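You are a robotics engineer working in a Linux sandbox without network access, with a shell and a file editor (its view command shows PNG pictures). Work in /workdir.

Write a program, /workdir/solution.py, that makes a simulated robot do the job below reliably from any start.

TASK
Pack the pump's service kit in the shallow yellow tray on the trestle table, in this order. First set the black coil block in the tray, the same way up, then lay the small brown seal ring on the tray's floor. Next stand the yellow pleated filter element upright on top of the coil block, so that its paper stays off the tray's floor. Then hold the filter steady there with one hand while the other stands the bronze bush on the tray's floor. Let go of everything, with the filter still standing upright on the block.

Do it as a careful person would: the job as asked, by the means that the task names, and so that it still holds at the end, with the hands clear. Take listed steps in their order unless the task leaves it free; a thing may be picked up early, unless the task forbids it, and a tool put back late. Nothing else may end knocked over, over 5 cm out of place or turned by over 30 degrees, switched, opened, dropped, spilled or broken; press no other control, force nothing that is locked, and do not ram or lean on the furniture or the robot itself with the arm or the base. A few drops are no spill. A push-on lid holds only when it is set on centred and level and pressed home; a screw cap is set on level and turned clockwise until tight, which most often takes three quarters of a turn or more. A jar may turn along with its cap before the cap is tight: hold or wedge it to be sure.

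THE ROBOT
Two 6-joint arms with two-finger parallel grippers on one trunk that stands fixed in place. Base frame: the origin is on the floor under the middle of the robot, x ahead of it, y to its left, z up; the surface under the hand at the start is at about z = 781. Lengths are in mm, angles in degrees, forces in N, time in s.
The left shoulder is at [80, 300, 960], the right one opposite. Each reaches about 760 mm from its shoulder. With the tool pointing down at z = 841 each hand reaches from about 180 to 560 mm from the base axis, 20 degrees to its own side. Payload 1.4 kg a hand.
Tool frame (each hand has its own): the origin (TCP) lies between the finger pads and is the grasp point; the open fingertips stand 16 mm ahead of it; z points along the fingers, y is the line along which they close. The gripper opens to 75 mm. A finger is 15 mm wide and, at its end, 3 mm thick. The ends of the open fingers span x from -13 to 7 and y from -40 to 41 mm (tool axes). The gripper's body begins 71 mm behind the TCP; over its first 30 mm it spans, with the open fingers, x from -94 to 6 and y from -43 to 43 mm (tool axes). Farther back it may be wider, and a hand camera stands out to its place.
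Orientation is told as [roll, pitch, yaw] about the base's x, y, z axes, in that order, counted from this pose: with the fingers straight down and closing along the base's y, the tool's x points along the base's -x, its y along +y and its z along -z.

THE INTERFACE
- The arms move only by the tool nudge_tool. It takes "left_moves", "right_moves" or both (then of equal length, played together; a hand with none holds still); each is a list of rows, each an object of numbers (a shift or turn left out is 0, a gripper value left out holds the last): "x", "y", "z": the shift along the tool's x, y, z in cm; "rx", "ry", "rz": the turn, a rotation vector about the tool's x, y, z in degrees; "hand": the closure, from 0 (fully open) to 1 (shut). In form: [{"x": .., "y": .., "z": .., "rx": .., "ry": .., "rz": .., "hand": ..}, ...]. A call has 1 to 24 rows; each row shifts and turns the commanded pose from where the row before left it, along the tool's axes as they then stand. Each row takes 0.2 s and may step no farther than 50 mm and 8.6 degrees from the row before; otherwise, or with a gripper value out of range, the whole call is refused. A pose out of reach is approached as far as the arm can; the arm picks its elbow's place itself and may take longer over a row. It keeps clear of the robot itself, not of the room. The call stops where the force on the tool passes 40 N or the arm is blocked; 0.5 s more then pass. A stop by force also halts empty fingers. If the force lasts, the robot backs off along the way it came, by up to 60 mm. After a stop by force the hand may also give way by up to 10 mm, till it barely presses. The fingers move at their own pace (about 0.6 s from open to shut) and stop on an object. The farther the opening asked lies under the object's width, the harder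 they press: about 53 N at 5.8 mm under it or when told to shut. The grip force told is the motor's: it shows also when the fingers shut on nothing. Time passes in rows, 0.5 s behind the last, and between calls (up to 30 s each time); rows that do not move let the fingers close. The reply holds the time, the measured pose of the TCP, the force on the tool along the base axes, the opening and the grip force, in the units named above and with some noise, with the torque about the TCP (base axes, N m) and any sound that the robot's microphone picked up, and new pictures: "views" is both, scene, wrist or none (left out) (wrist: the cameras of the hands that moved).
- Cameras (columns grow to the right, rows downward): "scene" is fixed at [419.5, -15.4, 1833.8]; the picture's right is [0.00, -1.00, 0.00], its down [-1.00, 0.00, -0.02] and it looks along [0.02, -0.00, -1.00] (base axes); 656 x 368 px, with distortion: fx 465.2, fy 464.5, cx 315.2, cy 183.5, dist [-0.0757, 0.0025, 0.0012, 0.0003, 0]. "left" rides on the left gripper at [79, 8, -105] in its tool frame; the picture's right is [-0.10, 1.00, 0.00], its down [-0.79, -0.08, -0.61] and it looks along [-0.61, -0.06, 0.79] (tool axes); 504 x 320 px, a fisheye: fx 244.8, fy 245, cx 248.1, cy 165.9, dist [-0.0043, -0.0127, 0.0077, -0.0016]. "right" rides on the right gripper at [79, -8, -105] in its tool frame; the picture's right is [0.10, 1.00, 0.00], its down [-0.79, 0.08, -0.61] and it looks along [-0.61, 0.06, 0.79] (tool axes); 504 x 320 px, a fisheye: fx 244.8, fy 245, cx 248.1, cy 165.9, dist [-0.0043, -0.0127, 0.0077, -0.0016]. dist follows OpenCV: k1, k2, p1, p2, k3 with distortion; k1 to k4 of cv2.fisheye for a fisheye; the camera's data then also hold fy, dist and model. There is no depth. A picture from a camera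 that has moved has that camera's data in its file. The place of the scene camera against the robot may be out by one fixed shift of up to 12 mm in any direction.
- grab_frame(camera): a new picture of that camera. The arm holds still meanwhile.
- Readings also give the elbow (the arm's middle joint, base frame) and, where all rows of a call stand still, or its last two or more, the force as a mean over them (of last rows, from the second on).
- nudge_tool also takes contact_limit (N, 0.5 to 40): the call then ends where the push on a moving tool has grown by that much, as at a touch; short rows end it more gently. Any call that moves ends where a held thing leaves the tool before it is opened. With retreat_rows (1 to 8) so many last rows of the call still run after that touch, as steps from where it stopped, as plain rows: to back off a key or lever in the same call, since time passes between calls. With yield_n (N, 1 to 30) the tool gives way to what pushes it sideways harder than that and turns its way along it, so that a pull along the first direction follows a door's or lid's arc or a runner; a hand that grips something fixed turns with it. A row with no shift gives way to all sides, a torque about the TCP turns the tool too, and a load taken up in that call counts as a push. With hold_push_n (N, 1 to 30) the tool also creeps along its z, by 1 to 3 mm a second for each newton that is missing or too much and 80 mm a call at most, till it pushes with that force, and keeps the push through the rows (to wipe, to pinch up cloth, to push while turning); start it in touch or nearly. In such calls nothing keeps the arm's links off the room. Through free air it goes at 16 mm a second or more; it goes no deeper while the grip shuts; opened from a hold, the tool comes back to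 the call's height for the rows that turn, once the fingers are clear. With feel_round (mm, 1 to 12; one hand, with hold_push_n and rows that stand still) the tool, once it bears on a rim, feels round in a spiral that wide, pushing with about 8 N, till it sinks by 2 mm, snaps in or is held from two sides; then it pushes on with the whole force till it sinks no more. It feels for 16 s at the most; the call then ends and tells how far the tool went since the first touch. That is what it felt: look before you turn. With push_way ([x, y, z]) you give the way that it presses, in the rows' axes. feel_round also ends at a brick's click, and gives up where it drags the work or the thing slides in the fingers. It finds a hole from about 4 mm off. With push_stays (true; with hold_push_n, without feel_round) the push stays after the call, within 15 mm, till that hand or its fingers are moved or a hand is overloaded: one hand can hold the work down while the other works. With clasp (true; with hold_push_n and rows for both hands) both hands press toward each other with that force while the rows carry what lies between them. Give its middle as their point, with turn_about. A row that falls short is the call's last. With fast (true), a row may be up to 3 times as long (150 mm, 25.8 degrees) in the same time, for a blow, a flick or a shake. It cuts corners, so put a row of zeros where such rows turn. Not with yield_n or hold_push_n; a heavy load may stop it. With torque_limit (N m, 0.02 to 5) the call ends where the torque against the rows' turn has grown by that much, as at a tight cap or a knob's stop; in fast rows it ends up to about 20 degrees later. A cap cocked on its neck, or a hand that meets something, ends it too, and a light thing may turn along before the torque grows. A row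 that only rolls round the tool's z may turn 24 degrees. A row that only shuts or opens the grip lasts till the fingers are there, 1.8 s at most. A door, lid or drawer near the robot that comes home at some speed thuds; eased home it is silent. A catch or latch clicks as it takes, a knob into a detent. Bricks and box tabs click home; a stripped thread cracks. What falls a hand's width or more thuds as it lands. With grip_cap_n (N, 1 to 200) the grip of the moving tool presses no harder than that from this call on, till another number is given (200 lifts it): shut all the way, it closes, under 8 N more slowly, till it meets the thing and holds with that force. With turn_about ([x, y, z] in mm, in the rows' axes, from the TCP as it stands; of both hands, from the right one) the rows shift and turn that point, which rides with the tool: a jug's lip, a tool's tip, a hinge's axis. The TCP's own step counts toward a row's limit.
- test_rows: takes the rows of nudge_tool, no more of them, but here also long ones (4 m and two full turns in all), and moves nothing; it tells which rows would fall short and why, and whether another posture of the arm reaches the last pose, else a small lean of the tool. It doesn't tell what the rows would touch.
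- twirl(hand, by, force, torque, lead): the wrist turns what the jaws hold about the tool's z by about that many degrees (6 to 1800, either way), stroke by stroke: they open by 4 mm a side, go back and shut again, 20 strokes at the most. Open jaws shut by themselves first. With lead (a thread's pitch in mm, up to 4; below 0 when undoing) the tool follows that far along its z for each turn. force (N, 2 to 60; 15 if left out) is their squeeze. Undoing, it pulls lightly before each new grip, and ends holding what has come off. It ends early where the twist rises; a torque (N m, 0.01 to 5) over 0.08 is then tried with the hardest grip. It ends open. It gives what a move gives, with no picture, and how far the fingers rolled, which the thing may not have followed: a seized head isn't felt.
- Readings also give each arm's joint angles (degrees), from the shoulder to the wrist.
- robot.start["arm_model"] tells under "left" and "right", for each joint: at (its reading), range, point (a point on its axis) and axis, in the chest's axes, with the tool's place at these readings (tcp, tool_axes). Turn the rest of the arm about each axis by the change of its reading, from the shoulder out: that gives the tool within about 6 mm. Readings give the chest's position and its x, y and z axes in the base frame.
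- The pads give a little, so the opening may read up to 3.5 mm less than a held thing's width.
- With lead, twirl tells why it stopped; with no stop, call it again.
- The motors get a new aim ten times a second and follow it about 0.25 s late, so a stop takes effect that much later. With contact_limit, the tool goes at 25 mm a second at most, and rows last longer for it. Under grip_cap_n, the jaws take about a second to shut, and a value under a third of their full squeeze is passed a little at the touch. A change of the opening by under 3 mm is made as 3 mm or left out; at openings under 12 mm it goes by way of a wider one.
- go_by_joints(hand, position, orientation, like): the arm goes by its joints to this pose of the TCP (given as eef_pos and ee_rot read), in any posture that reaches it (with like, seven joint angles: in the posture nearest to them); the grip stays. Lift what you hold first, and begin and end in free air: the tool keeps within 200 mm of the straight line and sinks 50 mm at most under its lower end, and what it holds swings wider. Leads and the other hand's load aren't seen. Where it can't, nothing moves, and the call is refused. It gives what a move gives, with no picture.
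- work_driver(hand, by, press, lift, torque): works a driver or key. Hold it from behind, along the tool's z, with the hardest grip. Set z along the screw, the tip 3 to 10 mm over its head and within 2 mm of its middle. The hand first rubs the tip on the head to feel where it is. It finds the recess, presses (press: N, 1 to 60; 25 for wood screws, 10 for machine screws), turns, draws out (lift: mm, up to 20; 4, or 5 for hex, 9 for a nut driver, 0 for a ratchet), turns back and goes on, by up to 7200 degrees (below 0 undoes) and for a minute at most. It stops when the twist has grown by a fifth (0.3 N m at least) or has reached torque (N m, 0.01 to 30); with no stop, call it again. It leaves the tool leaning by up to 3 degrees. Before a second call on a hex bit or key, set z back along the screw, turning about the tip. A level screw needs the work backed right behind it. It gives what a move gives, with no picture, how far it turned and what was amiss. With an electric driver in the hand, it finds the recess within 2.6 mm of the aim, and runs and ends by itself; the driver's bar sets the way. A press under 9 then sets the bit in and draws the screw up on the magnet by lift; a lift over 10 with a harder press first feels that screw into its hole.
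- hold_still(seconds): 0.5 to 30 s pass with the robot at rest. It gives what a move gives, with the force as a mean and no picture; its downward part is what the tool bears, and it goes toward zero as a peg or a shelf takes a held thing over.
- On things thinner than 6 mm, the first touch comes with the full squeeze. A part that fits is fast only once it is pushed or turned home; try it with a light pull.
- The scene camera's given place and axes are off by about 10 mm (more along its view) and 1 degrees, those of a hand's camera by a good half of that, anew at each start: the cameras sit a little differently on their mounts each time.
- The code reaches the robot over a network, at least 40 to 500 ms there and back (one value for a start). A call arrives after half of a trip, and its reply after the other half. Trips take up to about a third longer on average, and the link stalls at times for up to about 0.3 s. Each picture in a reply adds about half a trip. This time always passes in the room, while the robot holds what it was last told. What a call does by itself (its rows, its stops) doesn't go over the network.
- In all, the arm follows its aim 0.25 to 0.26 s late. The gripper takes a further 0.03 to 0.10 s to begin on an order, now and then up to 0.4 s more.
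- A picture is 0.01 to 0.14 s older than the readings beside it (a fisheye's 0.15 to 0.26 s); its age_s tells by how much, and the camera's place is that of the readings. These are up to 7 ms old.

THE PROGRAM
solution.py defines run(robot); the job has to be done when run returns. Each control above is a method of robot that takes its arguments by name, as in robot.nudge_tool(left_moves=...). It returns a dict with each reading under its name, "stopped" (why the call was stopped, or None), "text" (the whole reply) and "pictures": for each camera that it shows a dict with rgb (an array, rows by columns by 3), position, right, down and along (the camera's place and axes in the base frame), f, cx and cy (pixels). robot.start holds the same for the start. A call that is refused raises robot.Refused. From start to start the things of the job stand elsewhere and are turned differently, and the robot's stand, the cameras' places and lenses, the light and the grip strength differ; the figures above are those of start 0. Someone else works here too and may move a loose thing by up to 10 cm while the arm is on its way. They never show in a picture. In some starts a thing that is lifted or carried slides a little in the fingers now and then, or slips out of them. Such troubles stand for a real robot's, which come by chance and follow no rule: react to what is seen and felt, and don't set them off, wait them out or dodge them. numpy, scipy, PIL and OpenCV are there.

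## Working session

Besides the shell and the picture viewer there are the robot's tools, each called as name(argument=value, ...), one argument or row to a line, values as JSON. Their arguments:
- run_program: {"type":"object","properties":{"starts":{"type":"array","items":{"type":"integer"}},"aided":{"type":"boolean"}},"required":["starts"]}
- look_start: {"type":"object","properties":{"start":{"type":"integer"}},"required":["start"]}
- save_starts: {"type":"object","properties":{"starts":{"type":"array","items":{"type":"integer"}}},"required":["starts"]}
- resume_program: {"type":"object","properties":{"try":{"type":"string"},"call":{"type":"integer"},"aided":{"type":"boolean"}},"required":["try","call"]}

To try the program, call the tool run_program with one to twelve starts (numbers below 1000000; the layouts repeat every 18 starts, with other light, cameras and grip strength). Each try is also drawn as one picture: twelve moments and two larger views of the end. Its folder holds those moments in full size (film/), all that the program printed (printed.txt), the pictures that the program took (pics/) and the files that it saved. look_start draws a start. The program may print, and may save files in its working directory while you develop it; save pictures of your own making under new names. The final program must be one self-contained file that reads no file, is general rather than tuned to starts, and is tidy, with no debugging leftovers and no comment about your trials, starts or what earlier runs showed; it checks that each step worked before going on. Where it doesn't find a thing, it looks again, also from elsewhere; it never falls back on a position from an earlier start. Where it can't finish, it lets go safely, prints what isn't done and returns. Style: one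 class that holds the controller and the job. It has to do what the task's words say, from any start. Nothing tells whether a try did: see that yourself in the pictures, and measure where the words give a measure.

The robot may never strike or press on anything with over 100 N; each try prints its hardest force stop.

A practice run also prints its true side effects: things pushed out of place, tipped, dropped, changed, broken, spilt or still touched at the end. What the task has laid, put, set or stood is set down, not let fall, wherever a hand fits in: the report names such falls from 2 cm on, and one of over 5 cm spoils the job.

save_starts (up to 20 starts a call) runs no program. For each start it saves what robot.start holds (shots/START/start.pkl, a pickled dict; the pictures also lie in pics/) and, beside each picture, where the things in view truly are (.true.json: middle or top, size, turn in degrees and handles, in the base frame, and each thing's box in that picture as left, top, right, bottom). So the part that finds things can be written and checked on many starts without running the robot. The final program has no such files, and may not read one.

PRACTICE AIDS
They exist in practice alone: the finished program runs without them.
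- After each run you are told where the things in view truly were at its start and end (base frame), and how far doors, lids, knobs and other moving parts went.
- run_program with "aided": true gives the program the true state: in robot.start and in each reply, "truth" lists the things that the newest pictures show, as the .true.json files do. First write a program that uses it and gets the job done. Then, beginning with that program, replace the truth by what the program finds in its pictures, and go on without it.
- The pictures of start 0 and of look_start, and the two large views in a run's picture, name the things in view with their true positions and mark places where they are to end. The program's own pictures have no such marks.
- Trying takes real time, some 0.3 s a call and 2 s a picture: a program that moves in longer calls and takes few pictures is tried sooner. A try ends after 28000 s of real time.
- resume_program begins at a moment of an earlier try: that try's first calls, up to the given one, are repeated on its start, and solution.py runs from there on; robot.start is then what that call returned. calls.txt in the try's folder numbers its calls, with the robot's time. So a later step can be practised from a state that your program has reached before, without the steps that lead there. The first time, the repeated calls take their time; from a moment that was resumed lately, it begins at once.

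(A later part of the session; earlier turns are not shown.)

```bash
cd /workdir/src; ls; wc -l *.py; cat c_job.py
```

```text
a_geometry.py
b_vision.py
brief.sh
build.sh
c_job.py
dev_draw.py
dev_wrap.py
ed.py
t_bear.py
t_block.py
t_dahl.py
t_dahl2.py
t_det.py
t_dims.py
t_far.py
t_fric.py
t_inhand.py
t_inhand_dump.py
t_load.py
t_movers.py
t_off.py
t_opt.py
t_opt2.py
t_plan.py
t_rep2.py
t_replay.py
t_settle.py
t_x.py
tp.sh
  341 a_geometry.py
  199 b_vision.py
  764 c_job.py
   10 dev_draw.py
   80 dev_wrap.py
   16 ed.py
   15 t_bear.py
   16 t_block.py
   15 t_dahl.py
   29 t_dahl2.py
   17 t_det.py
   46 t_dims.py
   12 t_far.py
   19 t_fric.py
   16 t_inhand.py
   29 t_inhand_dump.py
   16 t_load.py
   14 t_movers.py
   25 t_off.py
    8 t_opt.py
   18 t_opt2.py
   53 t_plan.py
   22 t_rep2.py
   32 t_replay.py
   14 t_settle.py
   14 t_x.py
 1840 total
# ---------------------------------------------------------------- the job

STEPS = [(BLOCK, 'the coil block is not set in the tray'),
         (RING, 'the seal ring is not laid in the tray'),
         (FILTER, 'the filter is not stood on the coil block'),
         (BUSH, 'the bush is not stood in the tray with the filter held')]
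TILTS = 0, 10, 20, 30, 38, 44, 50, 55, 60, 67, 74, 82      # of the hand at a grip; more tilt reaches farther
# Places in the tray's own frame, for the block and for the small parts.
BLOCK_SPOTS = [shift(x, y, TRAY_FLOOR) for x in (-60, 0, 60) for y in (-38, 38)]
SPOTS = [shift(x, y, TRAY_FLOOR) for x in (-105, -88, -60, -30, 0, 30, 60, 95) for y in (-55, -40, -15, 15, 40, 55)]
STANDOFF, HOVER = 70, 25           # how far a hand stops short of a grip, and a part over its place
DIP = 18                           # how far a moving arm may sink below its path
SLACK = 4                          # how much the planner's margins may be cut where nothing else works
PARKED = {hand: np.array([290, 22 * side, 975, -50 * side, 5]) for hand, side in SIDE.items()}    # polar
ROW_KEYS = 'x', 'y', 'z', 'rx', 'ry', 'rz'
SEEN, FOUND = 0.3, 0.38            # scores that confirm a part where it is expected, and elsewhere


class KitPacker:
    """The controller and the job. A step that goes wrong raises RuntimeError and is planned anew."""

    def __init__(self, robot):
        self.robot = robot
        self.reading = dict(robot.start)
        self.doubt = np.r_[SCENE_DOUBT, ARM_DOUBT, ARM_DOUBT]
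        self.prior = np.zeros(len(self.doubt))
        self.state = self.prior.copy()
        self.covariance = np.diag(self.doubt ** 2)
        self.sightings = []
        self.things = {}                         # name -> where in the state its place lies
        self.held = dict.fromkeys(SIDE)          # hand -> the part it grips
        self.keep_out = [(solid([box((-150, 170), (-400, 400), (600, 965))], 500), np.eye(4))]
        self.free_table = None
        self.foreseen, self.tried = {}, {}
        self.play = {hand: self.extend(np.zeros(6), PLAY) for hand in SIDE}
        self.aim = {hand: self.joints(hand) for hand in SIDE}      # the joint angles last commanded
        self.borne = dict.fromkeys(SIDE, 0)                        # the load that these allow for
        self.finished = 0

    # ------------------------------------------------------------ where things truly are

    def motor_pose(self, hand):
        rotation = Rotation.from_euler('xyz', self.reading[hand + '_ee_rot'], degrees=True).as_matrix()
        return frame(rotation @ np.diag([-1, 1, -1]), self.reading[hand + '_eef_pos'])

    def load(self, hand):
        held = self.held[hand]
        return SHAPES[held.name].mass if held and held.lifted else 0

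    def joints(self, hand):
        return joints_for(hand, self.motor_pose(hand))

    def posture(self, hand, joints=None):
        joints = self.joints(hand) if joints is None else joints
        return Record(joints=joints, torques=weight_torques(hand, joints, self.load(hand)), play=self.play[hand])

    @staticmethod
    def base(hand, state):
        return shoulder(hand) @ twist(state[SLOTS[hand][9:15]]) @ inv(shoulder(hand))

    @staticmethod
    def lens(hand, state):
        return mount(hand) @ twist(state[SLOTS[hand][15:]])

    @staticmethod
    def joint_errors(hand, posture, state):
        errors = state[SLOTS[hand]]
        return errors[:6] + np.r_[0, (SAG + errors[6:9]) * posture.torques, 0, 0] + state[posture.play]

    def true_tool(self, hand, posture, state):
        return self.base(hand, state) @ links(hand, posture.joints + self.joint_errors(hand, posture, state))[-1]

    def tool(self, hand):
        return self.true_tool(hand, self.posture(hand), self.state)

    def eye(self, shot, state):
        if shot.camera == 'scene':
            return shot.nominal @ twist(state[SLOTS['scene']])
        return self.true_tool(shot.camera, shot.posture, state) @ self.lens(shot.camera, state)

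    @staticmethod
    def place_of(thing, state):
        x, y, z, yaw = state[thing.slots]
        return shift(x, y, z) @ turn('z', yaw) @ thing.attitude

    def pose(self, name):
        if name not in self.things:
            raise RuntimeError(f'the {name} is not found')
        return self.place_of(self.things[name], self.state)

    def in_camera(self, shot, thing, state):
        """The pose in the camera of a part or, without one, of the camera's own fingers."""
        if thing is None:
            return inv(self.lens(shot.camera, state))
        return inv(self.eye(shot, state)) @ self.place_of(thing, state)

    def sensitivity(self, shot, thing):
        """That pose, the slots of the state it depends on, and how it twists with them."""
        slots = np.r_[shot.slots, thing.slots] if thing else SLOTS[shot.camera][15:]
        pose, columns = self.in_camera(shot, thing, self.state), []
        for slot in slots:
            state = self.state.copy()
            state[slot] += 1e-4
            columns.append(between(pose, self.in_camera(shot, thing, state)) / 1e-4)
        return pose, slots, np.transpose(columns)

    def extend(self, values, doubts):
        """Adds unknowns to the state and returns their slots."""
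        count = len(self.state)
        self.state, self.prior = np.r_[self.state, values], np.r_[self.prior, values]
        self.doubt = np.r_[self.doubt, doubts]
        self.covariance = np.pad(self.covariance, (0, len(values))) + np.diag(np.r_[np.zeros(count), doubts] ** 2)
        return np.arange(count, len(self.state))

    def locate(self, name, pose, doubt, attitude=np.eye(4)):
        """Starts a new estimate for a part that has come to rest near this pose."""
        pose = pose @ inv(attitude)
        slots = self.extend([*pose[:2, 3], self.support(name, pose), yaw_of(pose)], [doubt, doubt, 0.5, doubt])
        self.things[name] = Record(slots=slots, attitude=attitude, seen=False)

    def lies_over(self, name, pose, half_size):
        return name in self.things and (np.abs((inv(self.pose(name)) @ pose)[:2, 3]) < half_size).all()

    def support(self, name, pose):
        """The height of the surface that bears a part at about this pose."""
        height = TABLE + TRAY_FLOOR * (name != TRAY and self.lies_over(TRAY, pose, TRAY_INSIDE))
        if name not in (TRAY, BLOCK) and self.lies_over(BLOCK, pose, (65, 30)) and pose[2, 3] > height + 30:
            height += 65
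        return height

    def record(self, shot, thing, fit):
        """Adds a sighting and solves again for the whole state; outliers lose their weight."""
        root = np.linalg.cholesky(inv(fit.covariance)).T
        newest = Record(shot=shot, thing=thing, pose=fit.pose, offset=fit.offset, root=root)
        self.sightings.append(newest)
        for sweep in range(3):
            _, newest.slots, newest.slope = self.sensitivity(shot, thing)
            information = np.diag(self.doubt ** -2.0)
            pull = information @ (self.prior - self.state)
            for seen in self.sightings:
                expected = self.in_camera(seen.shot, seen.thing, self.state)
                misfit = seen.root @ (seen.offset - between(seen.pose, expected))
                weight = 1 if seen is newest and sweep == 0 else 1 / (1 + misfit @ misfit / 12)
                slope = seen.root @ seen.slope
                information[np.ix_(seen.slots, seen.slots)] += weight * slope.T @ slope
                pull[seen.slots] += weight * slope.T @ misfit
            self.covariance = inv(information)
            self.state = self.state + self.covariance @ pull

    def gap(self, hand):
        return max(1, round(self.reading[hand + '_opening']))

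    def carried(self):
        return [held.name for held in self.held.values() if held and held.lifted]

    def standing(self, but=None):
        """The bodies and poses of the parts at rest."""
        return [(BODIES[name], self.pose(name)) for name in self.things if name != but and name not in self.carried()]

    def bodies(self, hand):
        return arm_bodies(hand, self.gap(hand), self.tool(hand))

    # ------------------------------------------------------------ looking

    def screens(self, shot, name):
        """All that may hide a part from a camera, in the camera's axes."""
        bodies = self.standing(but=name)
        for hand, held in self.held.items():
            tool = self.tool(hand)
            bodies += [(gripper(hand, self.gap(hand), False), tool)] if hand == shot.camera else self.bodies(hand)
            if held and held.lifted and held.name != name:
                bodies.append((BODIES[held.name], tool @ held.grip))
        back = inv(self.eye(shot, self.state))
        return [(body, back @ pose) for body, pose in bodies]

    def look(self, camera, *wanted):
        """Takes a picture, learns from it, follows parts that have moved, and tells which it shows."""
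        reply = self.robot.grab_frame(camera=camera)
        self.reading.update(reply)
        view = read_picture(camera, reply['pictures'][camera])
        if camera == 'scene':
            nominal = frame(np.transpose([view.right, view.down, view.along]), view.position)
            shot = Record(camera=camera, slots=SLOTS[camera], nominal=nominal)
        else:
            shot = Record(camera=camera, slots=np.r_[SLOTS[camera], self.play[camera]], posture=self.posture(camera))
            self.look_at_hand(view, shot)
        seen, pending = set(), [name for name in self.things if name not in self.carried()]
        while True:
            fits = {name: self.expect(view, shot, name) for name in pending}
            confirmed = [name for name, fit in fits.items() if fit and fit.score > SEEN and fit.in_place]
            if not confirmed:
                break
            name = max(confirmed, key=lambda name: fits[name].score)
            if name not in wanted or not self.follow(view, shot, name, fits[name].evidence + 0.08):
                self.record(shot, self.things[name], fits[name])
            seen.add(name)
            pending.remove(name)
        for name in (TRAY, FILTER, BLOCK, RING, BUSH):
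            if name not in seen and name not in self.carried():
                gone = name in self.things and self.in_plain_view(view, shot, name, name in wanted)
                if (gone or name in wanted) and self.follow(view, shot, name):
                    seen.add(name)
                elif gone:
                    self.things[name].seen = False
        for name in seen:
            self.things[name].seen = True
        return seen

    def look_at_hand(self, view, shot):
        """Finds how a carried part sits in the fingers or, from open fingers, how the camera sits on the hand."""
        hand, held = shot.camera, self.held[shot.camera]
        finger_sightings = sum(seen.thing is None and seen.shot.camera == hand for seen in self.sightings)
        if held and held.lifted and held.name != RING:
            shape, lens, screens = SHAPES[held.name], self.lens(hand, self.state), self.screens(shot, held.name)
            pinch, best, grip = inv(held.grip)[2, 3], SEEN, held.grip
            spread = np.diag([4, 0.7, 3, 0.01, 0.08, 0.01])
            for slide in np.arange(-7, max(1, shape.corners[:, 2].max() - pinch), 7):
                spread[0, 4] = -(pinch + slide) * spread[4, 4]
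                fit = match(view, shape, inv(lens) @ grip @ shift(z=-slide), spread, screens)
                if fit and fit.score - 0.003 * abs(slide) > best:
                    best, held.grip = fit.score - 0.003 * abs(slide), lens @ fit.pose
        elif not held and self.gap(hand) > 50 and finger_sightings < 4:
            pose, slots, slope = self.sensitivity(shot, None)
            fit = match(view, finger_edges(self.reading[hand + '_opening']), pose, slope * self.doubt[slots], [])
            if fit and fit.score > FOUND:
                self.record(shot, None, fit)

    def expect(self, view, shot, name):
        """Fits a part where it is expected, and tells whether the fit agrees with that place."""
        pose, slots, slope = self.sensitivity(shot, self.things[name])
        covariance = slope @ self.covariance[np.ix_(slots, slots)] @ slope.T
        spread = np.linalg.cholesky(covariance + np.diag([2.5, 2.5, 1, 0.005, 0.005, 0.015]) ** 2)
        fit = match(view, SHAPES[name], pose, spread, self.screens(shot, name))
        if fit:
            surprise = between(pose, fit.pose) + fit.offset
            fit.in_place = surprise @ inv(covariance + fit.covariance) @ surprise < 25
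        return fit

    def in_plain_view(self, view, shot, name, wanted):
        """Whether a known part could not have been overlooked."""
        pose, slots, slope = self.sensitivity(shot, self.things[name])
        edge = outline(view, SHAPES[name], pose, self.screens(shot, name))
        share = edge.share if edge else 0
        if wanted and shot.camera != 'scene':
            return share > 0.55
        sure = np.trace(slope[:3] @ self.covariance[np.ix_(slots, slots)] @ slope[:3].T) < 6 ** 2
        return sure and share > 0.7 and (shot.camera == 'scene' or norm(pose[:3, 3]) < 400)

    def guesses(self, view, shot, name):
        """Poses from which to search for a part, and how far to search round each."""
        eye = self.eye(shot, self.state)
        if name == TRAY:
            poses, spread = tray_guesses(view, eye), [8, 8, 4, 0.01, 0.01, 0.04]
        elif name == BLOCK:
            poses, spread = block_guesses(view, eye), [3, 3, 4, 0.01, 0.01, 0.04]
        else:
            poses = [shift(x, y, TABLE) for x, y in product(*(np.arange(*ends, 50) for ends in WORK_AREA))]
            spread = [11, 11, 2, 0.01, 0.01, 0.01]
            if name == FILTER and BLOCK in self.things:
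                poses.append(self.pose(BLOCK) @ shift(z=65))
        if shot.camera != 'scene':
            poses = [pose for pose in poses if norm(pose[:3, 3] - eye[:3, 3]) < 520]
        if name in self.things:
            poses = [pose for pose in poses + [self.pose(name)] if apart(pose, self.pose(name)) < 150]
        return [shift(z=self.support(name, pose) - pose[2, 3]) @ pose for pose in poses], np.diag(spread)

    def follow(self, view, shot, name, least=0):
< truncated lines 325-542 >
...orners[gripper(hand, opening).corners[:, 2] < -60]
        room = apply(tools, behind_fingers)[..., 2].min(-1) - TABLE - TRAY_FLOOR / 2
        possible = (margins.min(-1) > -2 * slack) & (room > 3 - slack)
        if possible.any():
            points = hand_points(hand, opening, ways[possible])
            room[possible] = np.minimum(room[possible], clearance(points, obstacles).min(-1))
        costs = (1.5 * (np.maximum(0, 1 - margins / 25) ** 2).sum(-1) + 2.5 * np.maximum(0, 1.25 - room / 20) ** 2
                 + (np.arccos(-tools[..., 2, 2].clip(-1, 1)) / 1.2) ** 2 + 0.3 * (1 - margins[..., 5] / 112) ** 2
                 + 4 * np.maximum(0, 1 - margins[..., 2] / 18) ** 2 + (np.arange(len(grips)) // len(TILTS))[:, None])
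        costs[~possible | (room < 3 - slack)] = np.inf
        return costs.min(1), spun[costs.argmin(1)]

    def is_free(self, name, pose, room):
        others = self.standing(but=name)
        return clearance(apply(pose, BODIES[name].points), others + self.keep_out) > room

    def foresee(self, spot):
        """With the block at this spot of the tray: the cost of the last step, and the spot that the bush then gets."""
        key = self.things[TRAY].slots[0], *np.round(spot[:2, 3] / 15)
        if key not in self.foreseen:
            tray, future = self.pose(TRAY), copy(self)
            future.things = {name: self.things[name] for name in (TRAY, BUSH)}
            future.locate(BLOCK, tray @ spot, 1)
            future.locate(FILTER, tray @ spot @ shift(z=65), 1)
            hand = 'left' if tray[1, 1] * spot[1, 3] < 0 else 'right'
            costs, holds = future.endings(hand, BUSH)
            fetching = self.holds(hand, BUSH, self.pose(BUSH), self.grips(BUSH), [])[0].min()
            cost = min(50, costs.min() + min(fetching, SHAPES[BUSH].relay_cost) + future.fetch_first(hand))
            self.foreseen[key] = cost, (inv(tray) @ holds[costs.argmin()].goal if cost < 50 else spot)
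        return self.foreseen[key]

    def fetch_first(self, hand):
        """Whether the arm that holds the filter would bar this hand's way to the bush."""
        return SIDE[hand] * (self.pose(BUSH) - self.pose(FILTER))[1, 3] < 200

    def goals(self, name):
        """The poses at which a part may end, each with what it costs the later steps."""
        if name == FILTER:
            return [(0, self.pose(BLOCK) @ shift(z=65))]
        tray = self.pose(TRAY)
        spots = [spot for spot in (BLOCK_SPOTS if name == BLOCK else SPOTS) if self.is_free(name, tray @ spot, 12)]
        if name == BLOCK:
            return [(self.foresee(spot)[0], tray @ spot) for spot in spots]
        if name == RING:
            _, bush = self.foresee(inv(tray) @ self.pose(BLOCK))
            return [((max(0, 100 - apart(spot, bush)) / 20) ** 2, tray @ spot) for spot in spots]
        return [(0, tray @ spot) for spot in spots]

    def relay_spots(self, name):
        """Free places on the table, near both arms, where one hand can leave a part for the other."""
        spots = [shift(x, y, TABLE) for x, y in product(*(np.arange(*ends, 30) for ends in WORK_AREA))
                 if (self.free_table @ (x, y, 1)).max() < 0]
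        spots = [spot for spot in spots if not self.lies_over(TRAY, spot, TRAY_INSIDE)
                 and self.is_free(RING if name == BLOCK else name, spot, 35)]
        spots = sorted(spots, key=lambda spot: max(apart(spot, shoulder(hand)) for hand in SIDE))[:14]
        if name == BLOCK:
            spots = [spot @ turn('z', yaw) for spot in spots for yaw in range(0, 180, 30)]
        return [spot for spot in spots if self.is_free(name, spot, 20)]

    def steadying(self, hand, goal, grip):
        """The best hold on the standing filter while this hand comes from its side to set the bush at a goal."""
        tool = goal @ inv(grip)
        lifted = to_polar(hand, shift(z=70) @ tool)
        way = [from_polar(hand, np.r_[place, lifted[2:]]) for place in np.linspace(lifted[:2], PARKED[hand][:2], 6)[:2]]
        obstacles = self.standing(but=FILTER) + self.keep_out
        for pose in way + [tool, tool @ shift(z=-STANDOFF), way[0] @ shift(z=-STANDOFF)]:
            obstacles += arm_bodies(hand, self.clear_opening(BUSH), pose)[1:]
        grips = self.grips(FILTER)
        costs, poses = self.holds(OTHER[hand], FILTER, self.pose(FILTER), grips, obstacles)
        return Record(cost=costs.min(), grip=grips[costs.argmin()], pose=poses[costs.argmin()], goal=goal)

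    def endings(self, hand, name):
        """For each grip, the best way for a hand to set a part down for good: cost, and how the filter is steadied."""
        grips, goals = self.grips(name), self.goals(name)
        if not goals:
            raise RuntimeError(f'the tray has no room for the {name}')
        obstacles = self.standing(but=name) + self.keep_out
        costs, poses = map(np.array, zip(*(self.holds(hand, name, goal, grips, obstacles) for _, goal in goals)))
        costs += np.array([cost for cost, _ in goals])[:, None]
        holds, best = [None] * len(goals), np.inf
        if name == BUSH:
            unhindered = self.holds(OTHER[hand], FILTER, self.pose(FILTER), self.grips(FILTER), [])[0].min()
            for i in np.argsort(costs.min(1)):
                if costs[i].min() + unhindered + 0.3 < best:
                    holds[i] = self.steadying(hand, poses[i, costs[i].argmin()], grips[costs[i].argmin()])
                costs[i] += holds[i].cost if holds[i] else np.inf
                best = min(best, costs[i].min())
        return costs.min(0), [holds[i] for i in costs.argmin(0)]

    def plan(self, name, slack=0):
        """The next carry of a part: straight to a goal, or to a place from where it gets there better."""
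        grips, obstacles, extra = self.grips(name), self.standing(but=name) + self.keep_out, SHAPES[name].relay_cost
        picks = {hand: self.holds(hand, name, self.pose(name), grips, obstacles, slack)[0]
                 + self.tried.setdefault((hand, name), np.zeros(len(grips))) for hand in SIDE}
        ends = {hand: self.endings(hand, name) for hand in SIDE}
        options = [(picks[hand] + costs, hand, None) for hand, (costs, _) in ends.items()]
        if min(costs.min() for costs, _, _ in options) > min(costs.min() for costs, _ in ends.values()) + extra:
            for spot in self.relay_spots(name):
                there = {hand: self.holds(hand, name, spot, grips, obstacles, slack)[0] for hand in SIDE}
                onward = min((there[hand] + costs).min() for hand, (costs, _) in ends.items())
                options += [(picks[hand] + there[hand] + onward + extra, hand, spot) for hand in SIDE]
        costs, hand, relay = min(options, key=lambda option: option[0].min())
        if np.isinf(costs.min()):
            if not slack:
                return self.plan(name, SLACK)
            raise RuntimeError(f'no hand can take the {name} to its place')
        self.tried[hand, name] += 0.2 + 0.4 * (costs == costs.min())
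        steadying = None if relay is not None else ends[hand][1][costs.argmin()]
        return Record(hand=hand, grip=grips[costs.argmin()], relay=relay, steadying=steadying)

    def best_goal(self, hand, name, grip, goals):
        """Of these goals, the pose at which this grip sets the part down best."""
        obstacles, best, chosen = self.obstacles(hand, but=name), np.inf, None
        for cost, goal in goals:
            (effort,), (spun,) = self.holds(hand, name, goal, [grip], obstacles, SLACK)
            if cost + effort < best:
                best, chosen = cost + effort, spun
        if chosen is None:
            raise RuntimeError(f'the {hand} hand cannot have the {name} there')
        return chosen

    # ------------------------------------------------------------ handling

    def grasp(self, hand, name, grip, pose=None):
        """Comes up to a part along the fingers, looking and correcting on the way, and grips it."""
        if pose is None:
            pose = self.best_goal(hand, name, grip, [(0, self.pose(name))])
        self.open_to(hand, self.clear_opening(name))
        self.travel(hand, pose @ inv(grip) @ shift(z=-STANDOFF))
        for back, within in ((STANDOFF, 8), (STANDOFF / 2, 6), (0, 3.5)):
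            self.settle(hand, pose @ inv(grip) @ shift(z=-back), within)
            self.look(hand, name)
            if not self.things[name].seen:
                raise RuntimeError(f'the {name} is not where it was')
            planned, pose = pose, aligned(name, self.pose(name), pose)
            if distance(planned, pose) > 15:
                raise RuntimeError(f'the {name} has moved')
            self.settle(hand, pose @ inv(grip) @ shift(z=-back), within)
        self.nudge(hand, [{'hand': 1}, {}, {}, {}], grip_cap_n=SHAPES[name].squeeze)
        if not self.has_in_fingers(hand, name):
            self.open_to(hand, 75)
            raise RuntimeError(f'the fingers did not close on the {name}')
        grip = inv(self.tool(hand)) @ pose
        grip[1, 3] -= (grip @ shift(z=inv(grip)[2, 3]))[1, 3]
        self.held[hand] = Record(name=name, grip=grip, origin=pose, lifted=False)

    def set_down(self, hand, goals):
        """Carries the held part to the best of its goals, which are asked for anew after each look, and lowers it."""
        held = self.held[hand]
        for _ in range(4):
            goal = self.best_goal(hand, held.name, held.grip, goals())
            self.travel(hand, shift(z=HOVER) @ goal @ inv(held.grip))
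            self.look('scene')
            for height, within in ((HOVER, 8), (10, 3.5)):
                self.settle(hand, shift(z=height) @ goal @ inv(held.grip), within)
                self.look(hand)
                spots = [aligned(held.name, spot, goal) for _, spot in goals()]
                planned, goal = goal, min(spots, key=lambda spot: distance(goal, spot), default=None)
                if goal is None or distance(planned, goal) > 10:
                    break
                self.settle(hand, shift(z=height) @ goal @ inv(held.grip), within)
            else:
                return self.lower(hand, goal @ inv(held.grip))
        raise RuntimeError(f'the place for the {held.name} keeps moving')

    def lower(self, hand, tool):
        """Goes down through a pose until the held part bears on something, and gives its weight over to that."""
        try:
            self.move(hand, [tool], pace=3)
            lead, depth = self.aim[hand] - self.command(hand, tool), 0
            while depth < 24 and self.tool(hand)[2, 3] < tool[2, 3] - depth + 4.5:
                depth += 3
                self.steer(hand, [self.command(hand, shift(z=-depth) @ tool) + lead], 3)
        except RuntimeError as stop:
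            if 'blocked' not in str(stop):
                raise
        held = self.held[hand]
        self.locate(held.name, self.tool(hand) @ held.grip, 3)
        held.lifted = False
        self.relax(hand)

    def let_go(self, hand):
        """Opens the fingers, draws them back along their length and looks at what they have left."""
        name, self.held[hand] = self.held[hand].name, None
        self.open_to(hand, self.clear_opening(name))
        self.move(hand, [self.tool(hand) @ shift(z=-STANDOFF)])
        self.look(hand, name)

    def in_place(self, name):
        if name not in self.things or self.pose(name)[2, 2] < 0.9:
            return False
        pose = self.pose(name)
        if name == FILTER:
            return self.lies_over(BLOCK, pose, (20, 12)) and pose[2, 3] > TABLE + 50
        return self.lies_over(TRAY, pose, TRAY_INSIDE) and pose[2, 3] < TABLE + 20

    def pick_up(self, hand, name, grip):
        self.grasp(hand, name, grip)
        tool = self.tool(hand)
        self.held[hand].lifted = True
        self.move(hand, [shift(z=HOVER) @ tool], pace=7)
        self.look(hand)

    def advance(self):
        """Makes one carry toward the first step that is not yet done."""
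        name = STEPS[self.finished][0]
        leg = self.plan(name)
        hand, holder, steadying = leg.hand, OTHER[leg.hand], leg.steadying
        if steadying:
            if self.fetch_first(hand):
                self.pick_up(hand, name, leg.grip)
                self.park(hand)
            self.grasp(holder, FILTER, steadying.grip, steadying.pose)
            self.relax(holder)
        if not self.held[hand]:
            self.pick_up(hand, name, leg.grip)
        self.set_down(hand, lambda: self.goals(name) if leg.relay is None else [(0, leg.relay)])
        self.let_go(hand)
        if steadying:
            self.park(hand)
            self.let_go(holder)
        self.finished += leg.relay is None

    def clear_hand(self, hand):
        """Puts back what is carried, lets go and takes the arm out of the way."""
        held = self.held[hand]
        if held and held.lifted:
            self.set_down(hand, lambda: [(0, held.origin)] + [(2, spot) for spot in self.relay_spots(held.name)])
        if held:
            self.let_go(hand)
        self.park(hand)

    def clear_hands(self):
        """Clears both hands; one that is hemmed in gets a second turn after the other."""
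        for hand in SIDE:
            with suppress(RuntimeError):
                self.clear_hand(hand)
        for hand in SIDE:
            self.clear_hand(hand)

    def calibrate(self):
        """Shows the parts to all three cameras and marks which side of the tray is free to work on."""
        self.look('scene', *SHAPES)
        parts = [self.pose(name) for name in self.things if name != TRAY]
        middle = np.mean(parts, 0) if parts else shift(500, 0)
        for hand in SIDE:
            self.survey(hand, to_polar(hand, middle)[1])
        self.take_stock()
        tray = self.pose(TRAY)
        outward = -np.sign((inv(tray) @ middle)[1, 3])
        self.keep_out.append((solid([box((-260, 260), (130 * outward, 420 * outward), (0, 120))], 500), tray))
        self.free_table = ConvexHull([self.pose(name)[:2, 3] for name in SHAPES], qhull_options='QJ').equations

    def run(self):
        troubles = RuntimeError, self.robot.Refused
        for _ in range(20):
            try:
                self.clear_hands()
                if self.free_table is None:
                    self.calibrate()
                else:
                    self.take_stock()
                while not all(self.in_place(name) for name, _ in STEPS[:self.finished]):
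                    self.finished -= 1
                if self.finished == len(STEPS):
                    print('The kit is packed.')
                    return
                self.advance()
            except troubles as trouble:
                print(f'Trying again: {trouble}.')
        try:
            self.clear_hands()
        except troubles as trouble:
            print(f'The hands are not clear: {trouble}.')
        for _, undone in STEPS[self.finished:]:
            print(f'Not done: {undone}.')


def run(robot):
    KitPacker(robot).run()
```

```bash
cd /workdir/src; sed -n 235,470p c_job.py
```

```text
            surprise = between(pose, fit.pose) + fit.offset
            fit.in_place = surprise @ inv(covariance + fit.covariance) @ surprise < 25
        return fit

    def in_plain_view(self, view, shot, name, wanted):
        """Whether a known part could not have been overlooked."""
        pose, slots, slope = self.sensitivity(shot, self.things[name])
        edge = outline(view, SHAPES[name], pose, self.screens(shot, name))
        share = edge.share if edge else 0
        if wanted and shot.camera != 'scene':
            return share > 0.55
        sure = np.trace(slope[:3] @ self.covariance[np.ix_(slots, slots)] @ slope[:3].T) < 6 ** 2
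        return sure and share > 0.7 and (shot.camera == 'scene' or norm(pose[:3, 3]) < 400)

    def guesses(self, view, shot, name):
        """Poses from which to search for a part, and how far to search round each."""
        eye = self.eye(shot, self.state)
        if name == TRAY:
            poses, spread = tray_guesses(view, eye), [8, 8, 4, 0.01, 0.01, 0.04]
        elif name == BLOCK:
            poses, spread = block_guesses(view, eye), [3, 3, 4, 0.01, 0.01, 0.04]
        else:
            poses = [shift(x, y, TABLE) for x, y in product(*(np.arange(*ends, 50) for ends in WORK_AREA))]
            spread = [11, 11, 2, 0.01, 0.01, 0.01]
            if name == FILTER and BLOCK in self.things:
                poses.append(self.pose(BLOCK) @ shift(z=65))
        if shot.camera != 'scene':
            poses = [pose for pose in poses if norm(pose[:3, 3] - eye[:3, 3]) < 520]
        if name in self.things:
            poses = [pose for pose in poses + [self.pose(name)] if apart(pose, self.pose(name)) < 150]
        return [shift(z=self.support(name, pose) - pose[2, 3]) @ pose for pose in poses], np.diag(spread)

    def follow(self, view, shot, name, least=0):
        """Searches a picture for a part and, given at least this much evidence, takes it to be there."""
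        eye, screens, shape = self.eye(shot, self.state), self.screens(shot, name), SHAPES[name]
        poses, spread = self.guesses(view, shot, name)
        scans = sorted((scan(view, shape, inv(eye) @ pose, spread, screens) for pose in poses), key=lambda s: -s[0])
        fits = [match(view, shape, pose, np.diag([3, 3, 4, 0.015, 0.015, 0.03]), screens) for _, pose in scans[:6]]
        others = [] if name == TRAY else self.standing(but=name)
        fits = [fit for fit in fits if fit and fit.score > FOUND and fit.share > 0.4 and fit.evidence > least
                and clearance(apply(eye @ fit.pose, shape.points), others) > -6]
        if not fits:
            return False
        fit = max(fits, key=lambda fit: fit.evidence)
        self.locate(name, eye @ fit.pose, 40)
        self.record(shot, self.things[name], fit)
        return True

    def survey(self, hand, bearing, *wanted):
        """Looks over the table along a bearing from three sides, until the wanted parts are all seen."""
        missing = set(wanted)
        for reach, aside, heading, tilt in ((370, 0, 0, 8), (450, -12, 35, 24), (450, 12, -35, 24)):
            self.travel(hand, from_polar(hand, (reach, bearing + aside, 985, heading, tilt)))
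            missing -= self.look(hand, *missing)
            if wanted and not missing:
                break
        self.park(hand)

    def missing(self):
        """Forgets the parts that were not seen where they should be, and names all that are not known."""
        self.things = {name: thing for name, thing in self.things.items() if thing.seen}
        return [name for name in SHAPES if name not in self.things]

    def take_stock(self):
        """Looks over the whole table and seeks what is missing."""
        self.look('scene', *SHAPES)
        if self.missing():
            self.look('scene', *self.missing())
        for inward, hand in product((25, 55, 0), SIDE):
            if self.missing():
                self.survey(hand, -inward * SIDE[hand], *self.missing())
        if self.missing():
            raise RuntimeError('not found: ' + ', '.join(self.missing()))

    # ------------------------------------------------------------ moving

    def nudge(self, hand, rows, **options):
        """Plays rows and checks that they ran through and that the held parts are still there."""
        for first in range(0, len(rows), 24):
            self.reading.update(self.robot.nudge_tool(**{hand + '_moves': rows[first:first + 24]}, **options))
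            stopped = self.reading['stopped'] or ''
            if stopped:
                self.aim[hand], self.borne[hand] = self.joints(hand), 0
            for side, held in self.held.items():
                if held and (held.lifted and 'left the tool' in stopped or not self.has_in_fingers(side, held.name)):
                    held.lifted, self.borne[side] = False, 0
                    self.things.pop(held.name, None)
                    stopped = f'the {held.name} has left the fingers'
            if stopped:
                raise RuntimeError(stopped)

    def has_in_fingers(self, hand, name):
        return -SHAPES[name].give < self.reading[hand + '_opening'] - SHAPES[name].width < 6

    def steer(self, hand, aims, pace):
        """Leads the motors' aim through joint angles, by at most so many mm a row."""
        rows, last = [], links(hand, self.aim[hand])[-1]
        for before, aim in zip([self.aim[hand]] + aims, aims):
            origin, whole = last, between(last, links(hand, aim)[-1])
            bend = np.abs(aim - before)[1:3].max()
            count = int(max(norm(whole[:3]) / pace, np.degrees(norm(whole[3:])) / 7, bend / 5)) + 1
            for i in range(1, count + 1):
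                pose = origin @ twist(whole * i / count)
                step, last = between(last, pose), pose
                rows.append(dict(zip(ROW_KEYS, np.r_[step[:3] / 10, np.degrees(step[3:])].tolist())))
        self.aim[hand], self.borne[hand] = aims[-1], self.load(hand)
        self.nudge(hand, rows + [{}, {}])

    def bearing_aim(self, hand, joints):
        """The aim at which the arm just bears its load at these joint angles."""
        return joints + droop(hand, joints, self.load(hand))

    def relax(self, hand):
        """Stays in place and pushes on nothing."""
        self.steer(hand, [self.bearing_aim(hand, self.joints(hand))], 8)

    def command(self, hand, tool):
        """What the joints must read for the tool to be truly at this pose."""
        joints = joints_for(hand, inv(self.base(hand, self.state)) @ tool)
        return joints - self.joint_errors(hand, self.posture(hand, joints), self.state)

    def move(self, hand, path, pace=12):
        """Moves through true tool poses, with each joint's aim leading by its friction."""
        joints, aims = self.joints(hand), []
        lead = self.aim[hand] - joints - droop(hand, joints, self.borne[hand])
        for tool in path:
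            target = self.command(hand, tool)
            way = np.sign(target - joints)
            lead = np.where(np.abs(target - joints) > 0.08, way * np.maximum(way * lead, FRICTION), lead)
            aims += [self.bearing_aim(hand, angles) + lead for angles in ([target] if aims else [joints, target])]
            joints = target
        self.steer(hand, aims, pace)

    def settle(self, hand, tool, within):
        """Moves straight to a pose and corrects until the soft arm is truly there, above all along the jaws' line."""
        for attempt in range(5):
            miss = norm(between(self.tool(hand), tool) * [1, 2, 1, 86, 86, 86])
            if miss < within + attempt / 2:
                return
            self.move(hand, [tool])
        if distance(self.tool(hand), tool) > within + 7:
            raise RuntimeError(f'the {hand} arm does not get to its pose')

    def margins(self, hand, tools):
        """How many degrees each joint has to spare at these poses."""
        joints = joints_for(hand, inv(self.base(hand, self.state)) @ tools) - self.state[SLOTS[hand][:6]]
        return np.minimum(joints - JOINT_RANGE[0], JOINT_RANGE[1] - joints)

    def obstacles(self, hand, but=None):
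        return self.standing(but) + self.keep_out + self.bodies(OTHER[hand])

    def within_reach(self, hand, polar):
        """The pose nearest to a polar one that the arm can take, by drawing in and tilting."""
        changes = sorted(product(range(-160, 81, 20), range(-30, 41, 10)), key=lambda c: abs(c[0]) + 2.5 * abs(c[1]))
        for reach, tilt in changes:
            changed = polar + (reach, 0, 0, 0, tilt)
            if self.margins(hand, from_polar(hand, changed)).min() > -3:
                return changed
        return polar

    def room_along(self, hand, tools):
        """How clear the hand and what it carries are of everything else, at each of these poses."""
        points, held = hand_points(hand, self.gap(hand), tools), self.held[hand]
        if held:
            points = np.concatenate([points, apply(tools @ held.grip, BODIES[held.name].points)], 1)
        return clearance(points, self.obstacles(hand) + [(TABLE_TOP, shift(z=TABLE))])

    def route(self, hand, goal):
        """Legs that lead up, across and down to a pose, no farther round than it takes to pass everything well."""
        start, end = to_polar(hand, self.tool(hand)), to_polar(hand, goal)
        best, route = 2, None
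        low, high = sorted([start[2], end[2]])
        detours = product(np.r_[np.arange(high, 1120, 20), np.arange(high - 30, low, -30)], (0, 70, 140))
        for top, inward in sorted(detours, key=lambda detour: abs(detour[0] - high) + detour[1]):
            first, last = (self.within_reach(hand, np.r_[p[:2], top, p[3:]]) for p in (start, end))
            middle = self.within_reach(hand, (first + last) / 2 - (inward, 0, 0, 0, 0))
            legs = [polar_line(hand, *ends) for ends in ((start, first), (first, middle), (middle, last), (last, end))]
            legs[1:3] = [np.vstack([legs[1], legs[2][1:]])]
            if self.margins(hand, np.vstack(legs)[1:]).min() < -8:
                continue
            up, across, down, sagging = (self.room_along(hand, leg) for leg in legs + [shift(z=-DIP) @ legs[1]])
            room = min(up.min() + max(0, 25 - up[0]), across.min(), sagging.min(),
                       down.min() + max(0, 25 - down[-1]))
            if room > best + 2:
                best, route = room, legs
            if best > 21:
                break
        if route is None:
            raise RuntimeError(f'the {hand} arm finds no clear way')
        route[-1][-1] = goal
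        return route

    def cross(self, hand, leg):
        """Follows a leg through free air, where only friction can keep the arm from its aim."""
        if len(leg) > 3 or distance(self.tool(hand), leg[-1]) > 6:
            self.move(hand, leg[1:], pace=35)
            rest = self.bearing_aim(hand, self.joints(hand))
            self.aim[hand] = np.clip(self.aim[hand], rest - FRICTION, rest + FRICTION)
            self.play[hand] = self.extend(np.zeros(6), PLAY)

    def travel(self, hand, goal):
        """Goes to a pose, and looks whether the way is still clear before it goes down among the parts."""
        up, across, down = self.route(hand, goal)
        self.cross(hand, up)
        self.cross(hand, across)
        if goal[2, 3] < min(down[0, 2, 3] - 20, 960):
            room = self.room_along(hand, down).min()
            self.look(hand)
            if self.room_along(hand, down).min() < min(room, 15) - 8:
                raise RuntimeError(f'something has come in the way of the {hand} arm')
        self.cross(hand, down)

    def park(self, hand):
        goal = from_polar(hand, PARKED[hand])
        if norm(between(self.tool(hand), goal)[:3]) > 30:
            self.travel(hand, goal)

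    def open_to(self, hand, opening):
        if abs(self.reading[hand + '_opening'] - opening) > 3:
            self.nudge(hand, [{'hand': 1 - opening / 75}, {}, {}])

    # ------------------------------------------------------------ planning

    @staticmethod
    def grips(name):
        """A part's pose in the tool, for each pinch and each tilt of the hand; the fingertips stay over its foot."""
        grips = []
        for (height, ahead), tilt in product(SHAPES[name].pinches, TILTS):
            tool = tool_pose((0, 0, height), 0, tilt) @ shift(z=-ahead)
            tip = (tool @ shift(6.5, 0, 16))[2, 3]
            grips.append(inv(shift(z=max(0, 1.5 - tip)) @ tool))
        return np.array(grips)

    @staticmethod
    def clear_opening(name):
        return min(75, SHAPES[name].width + 16)
```

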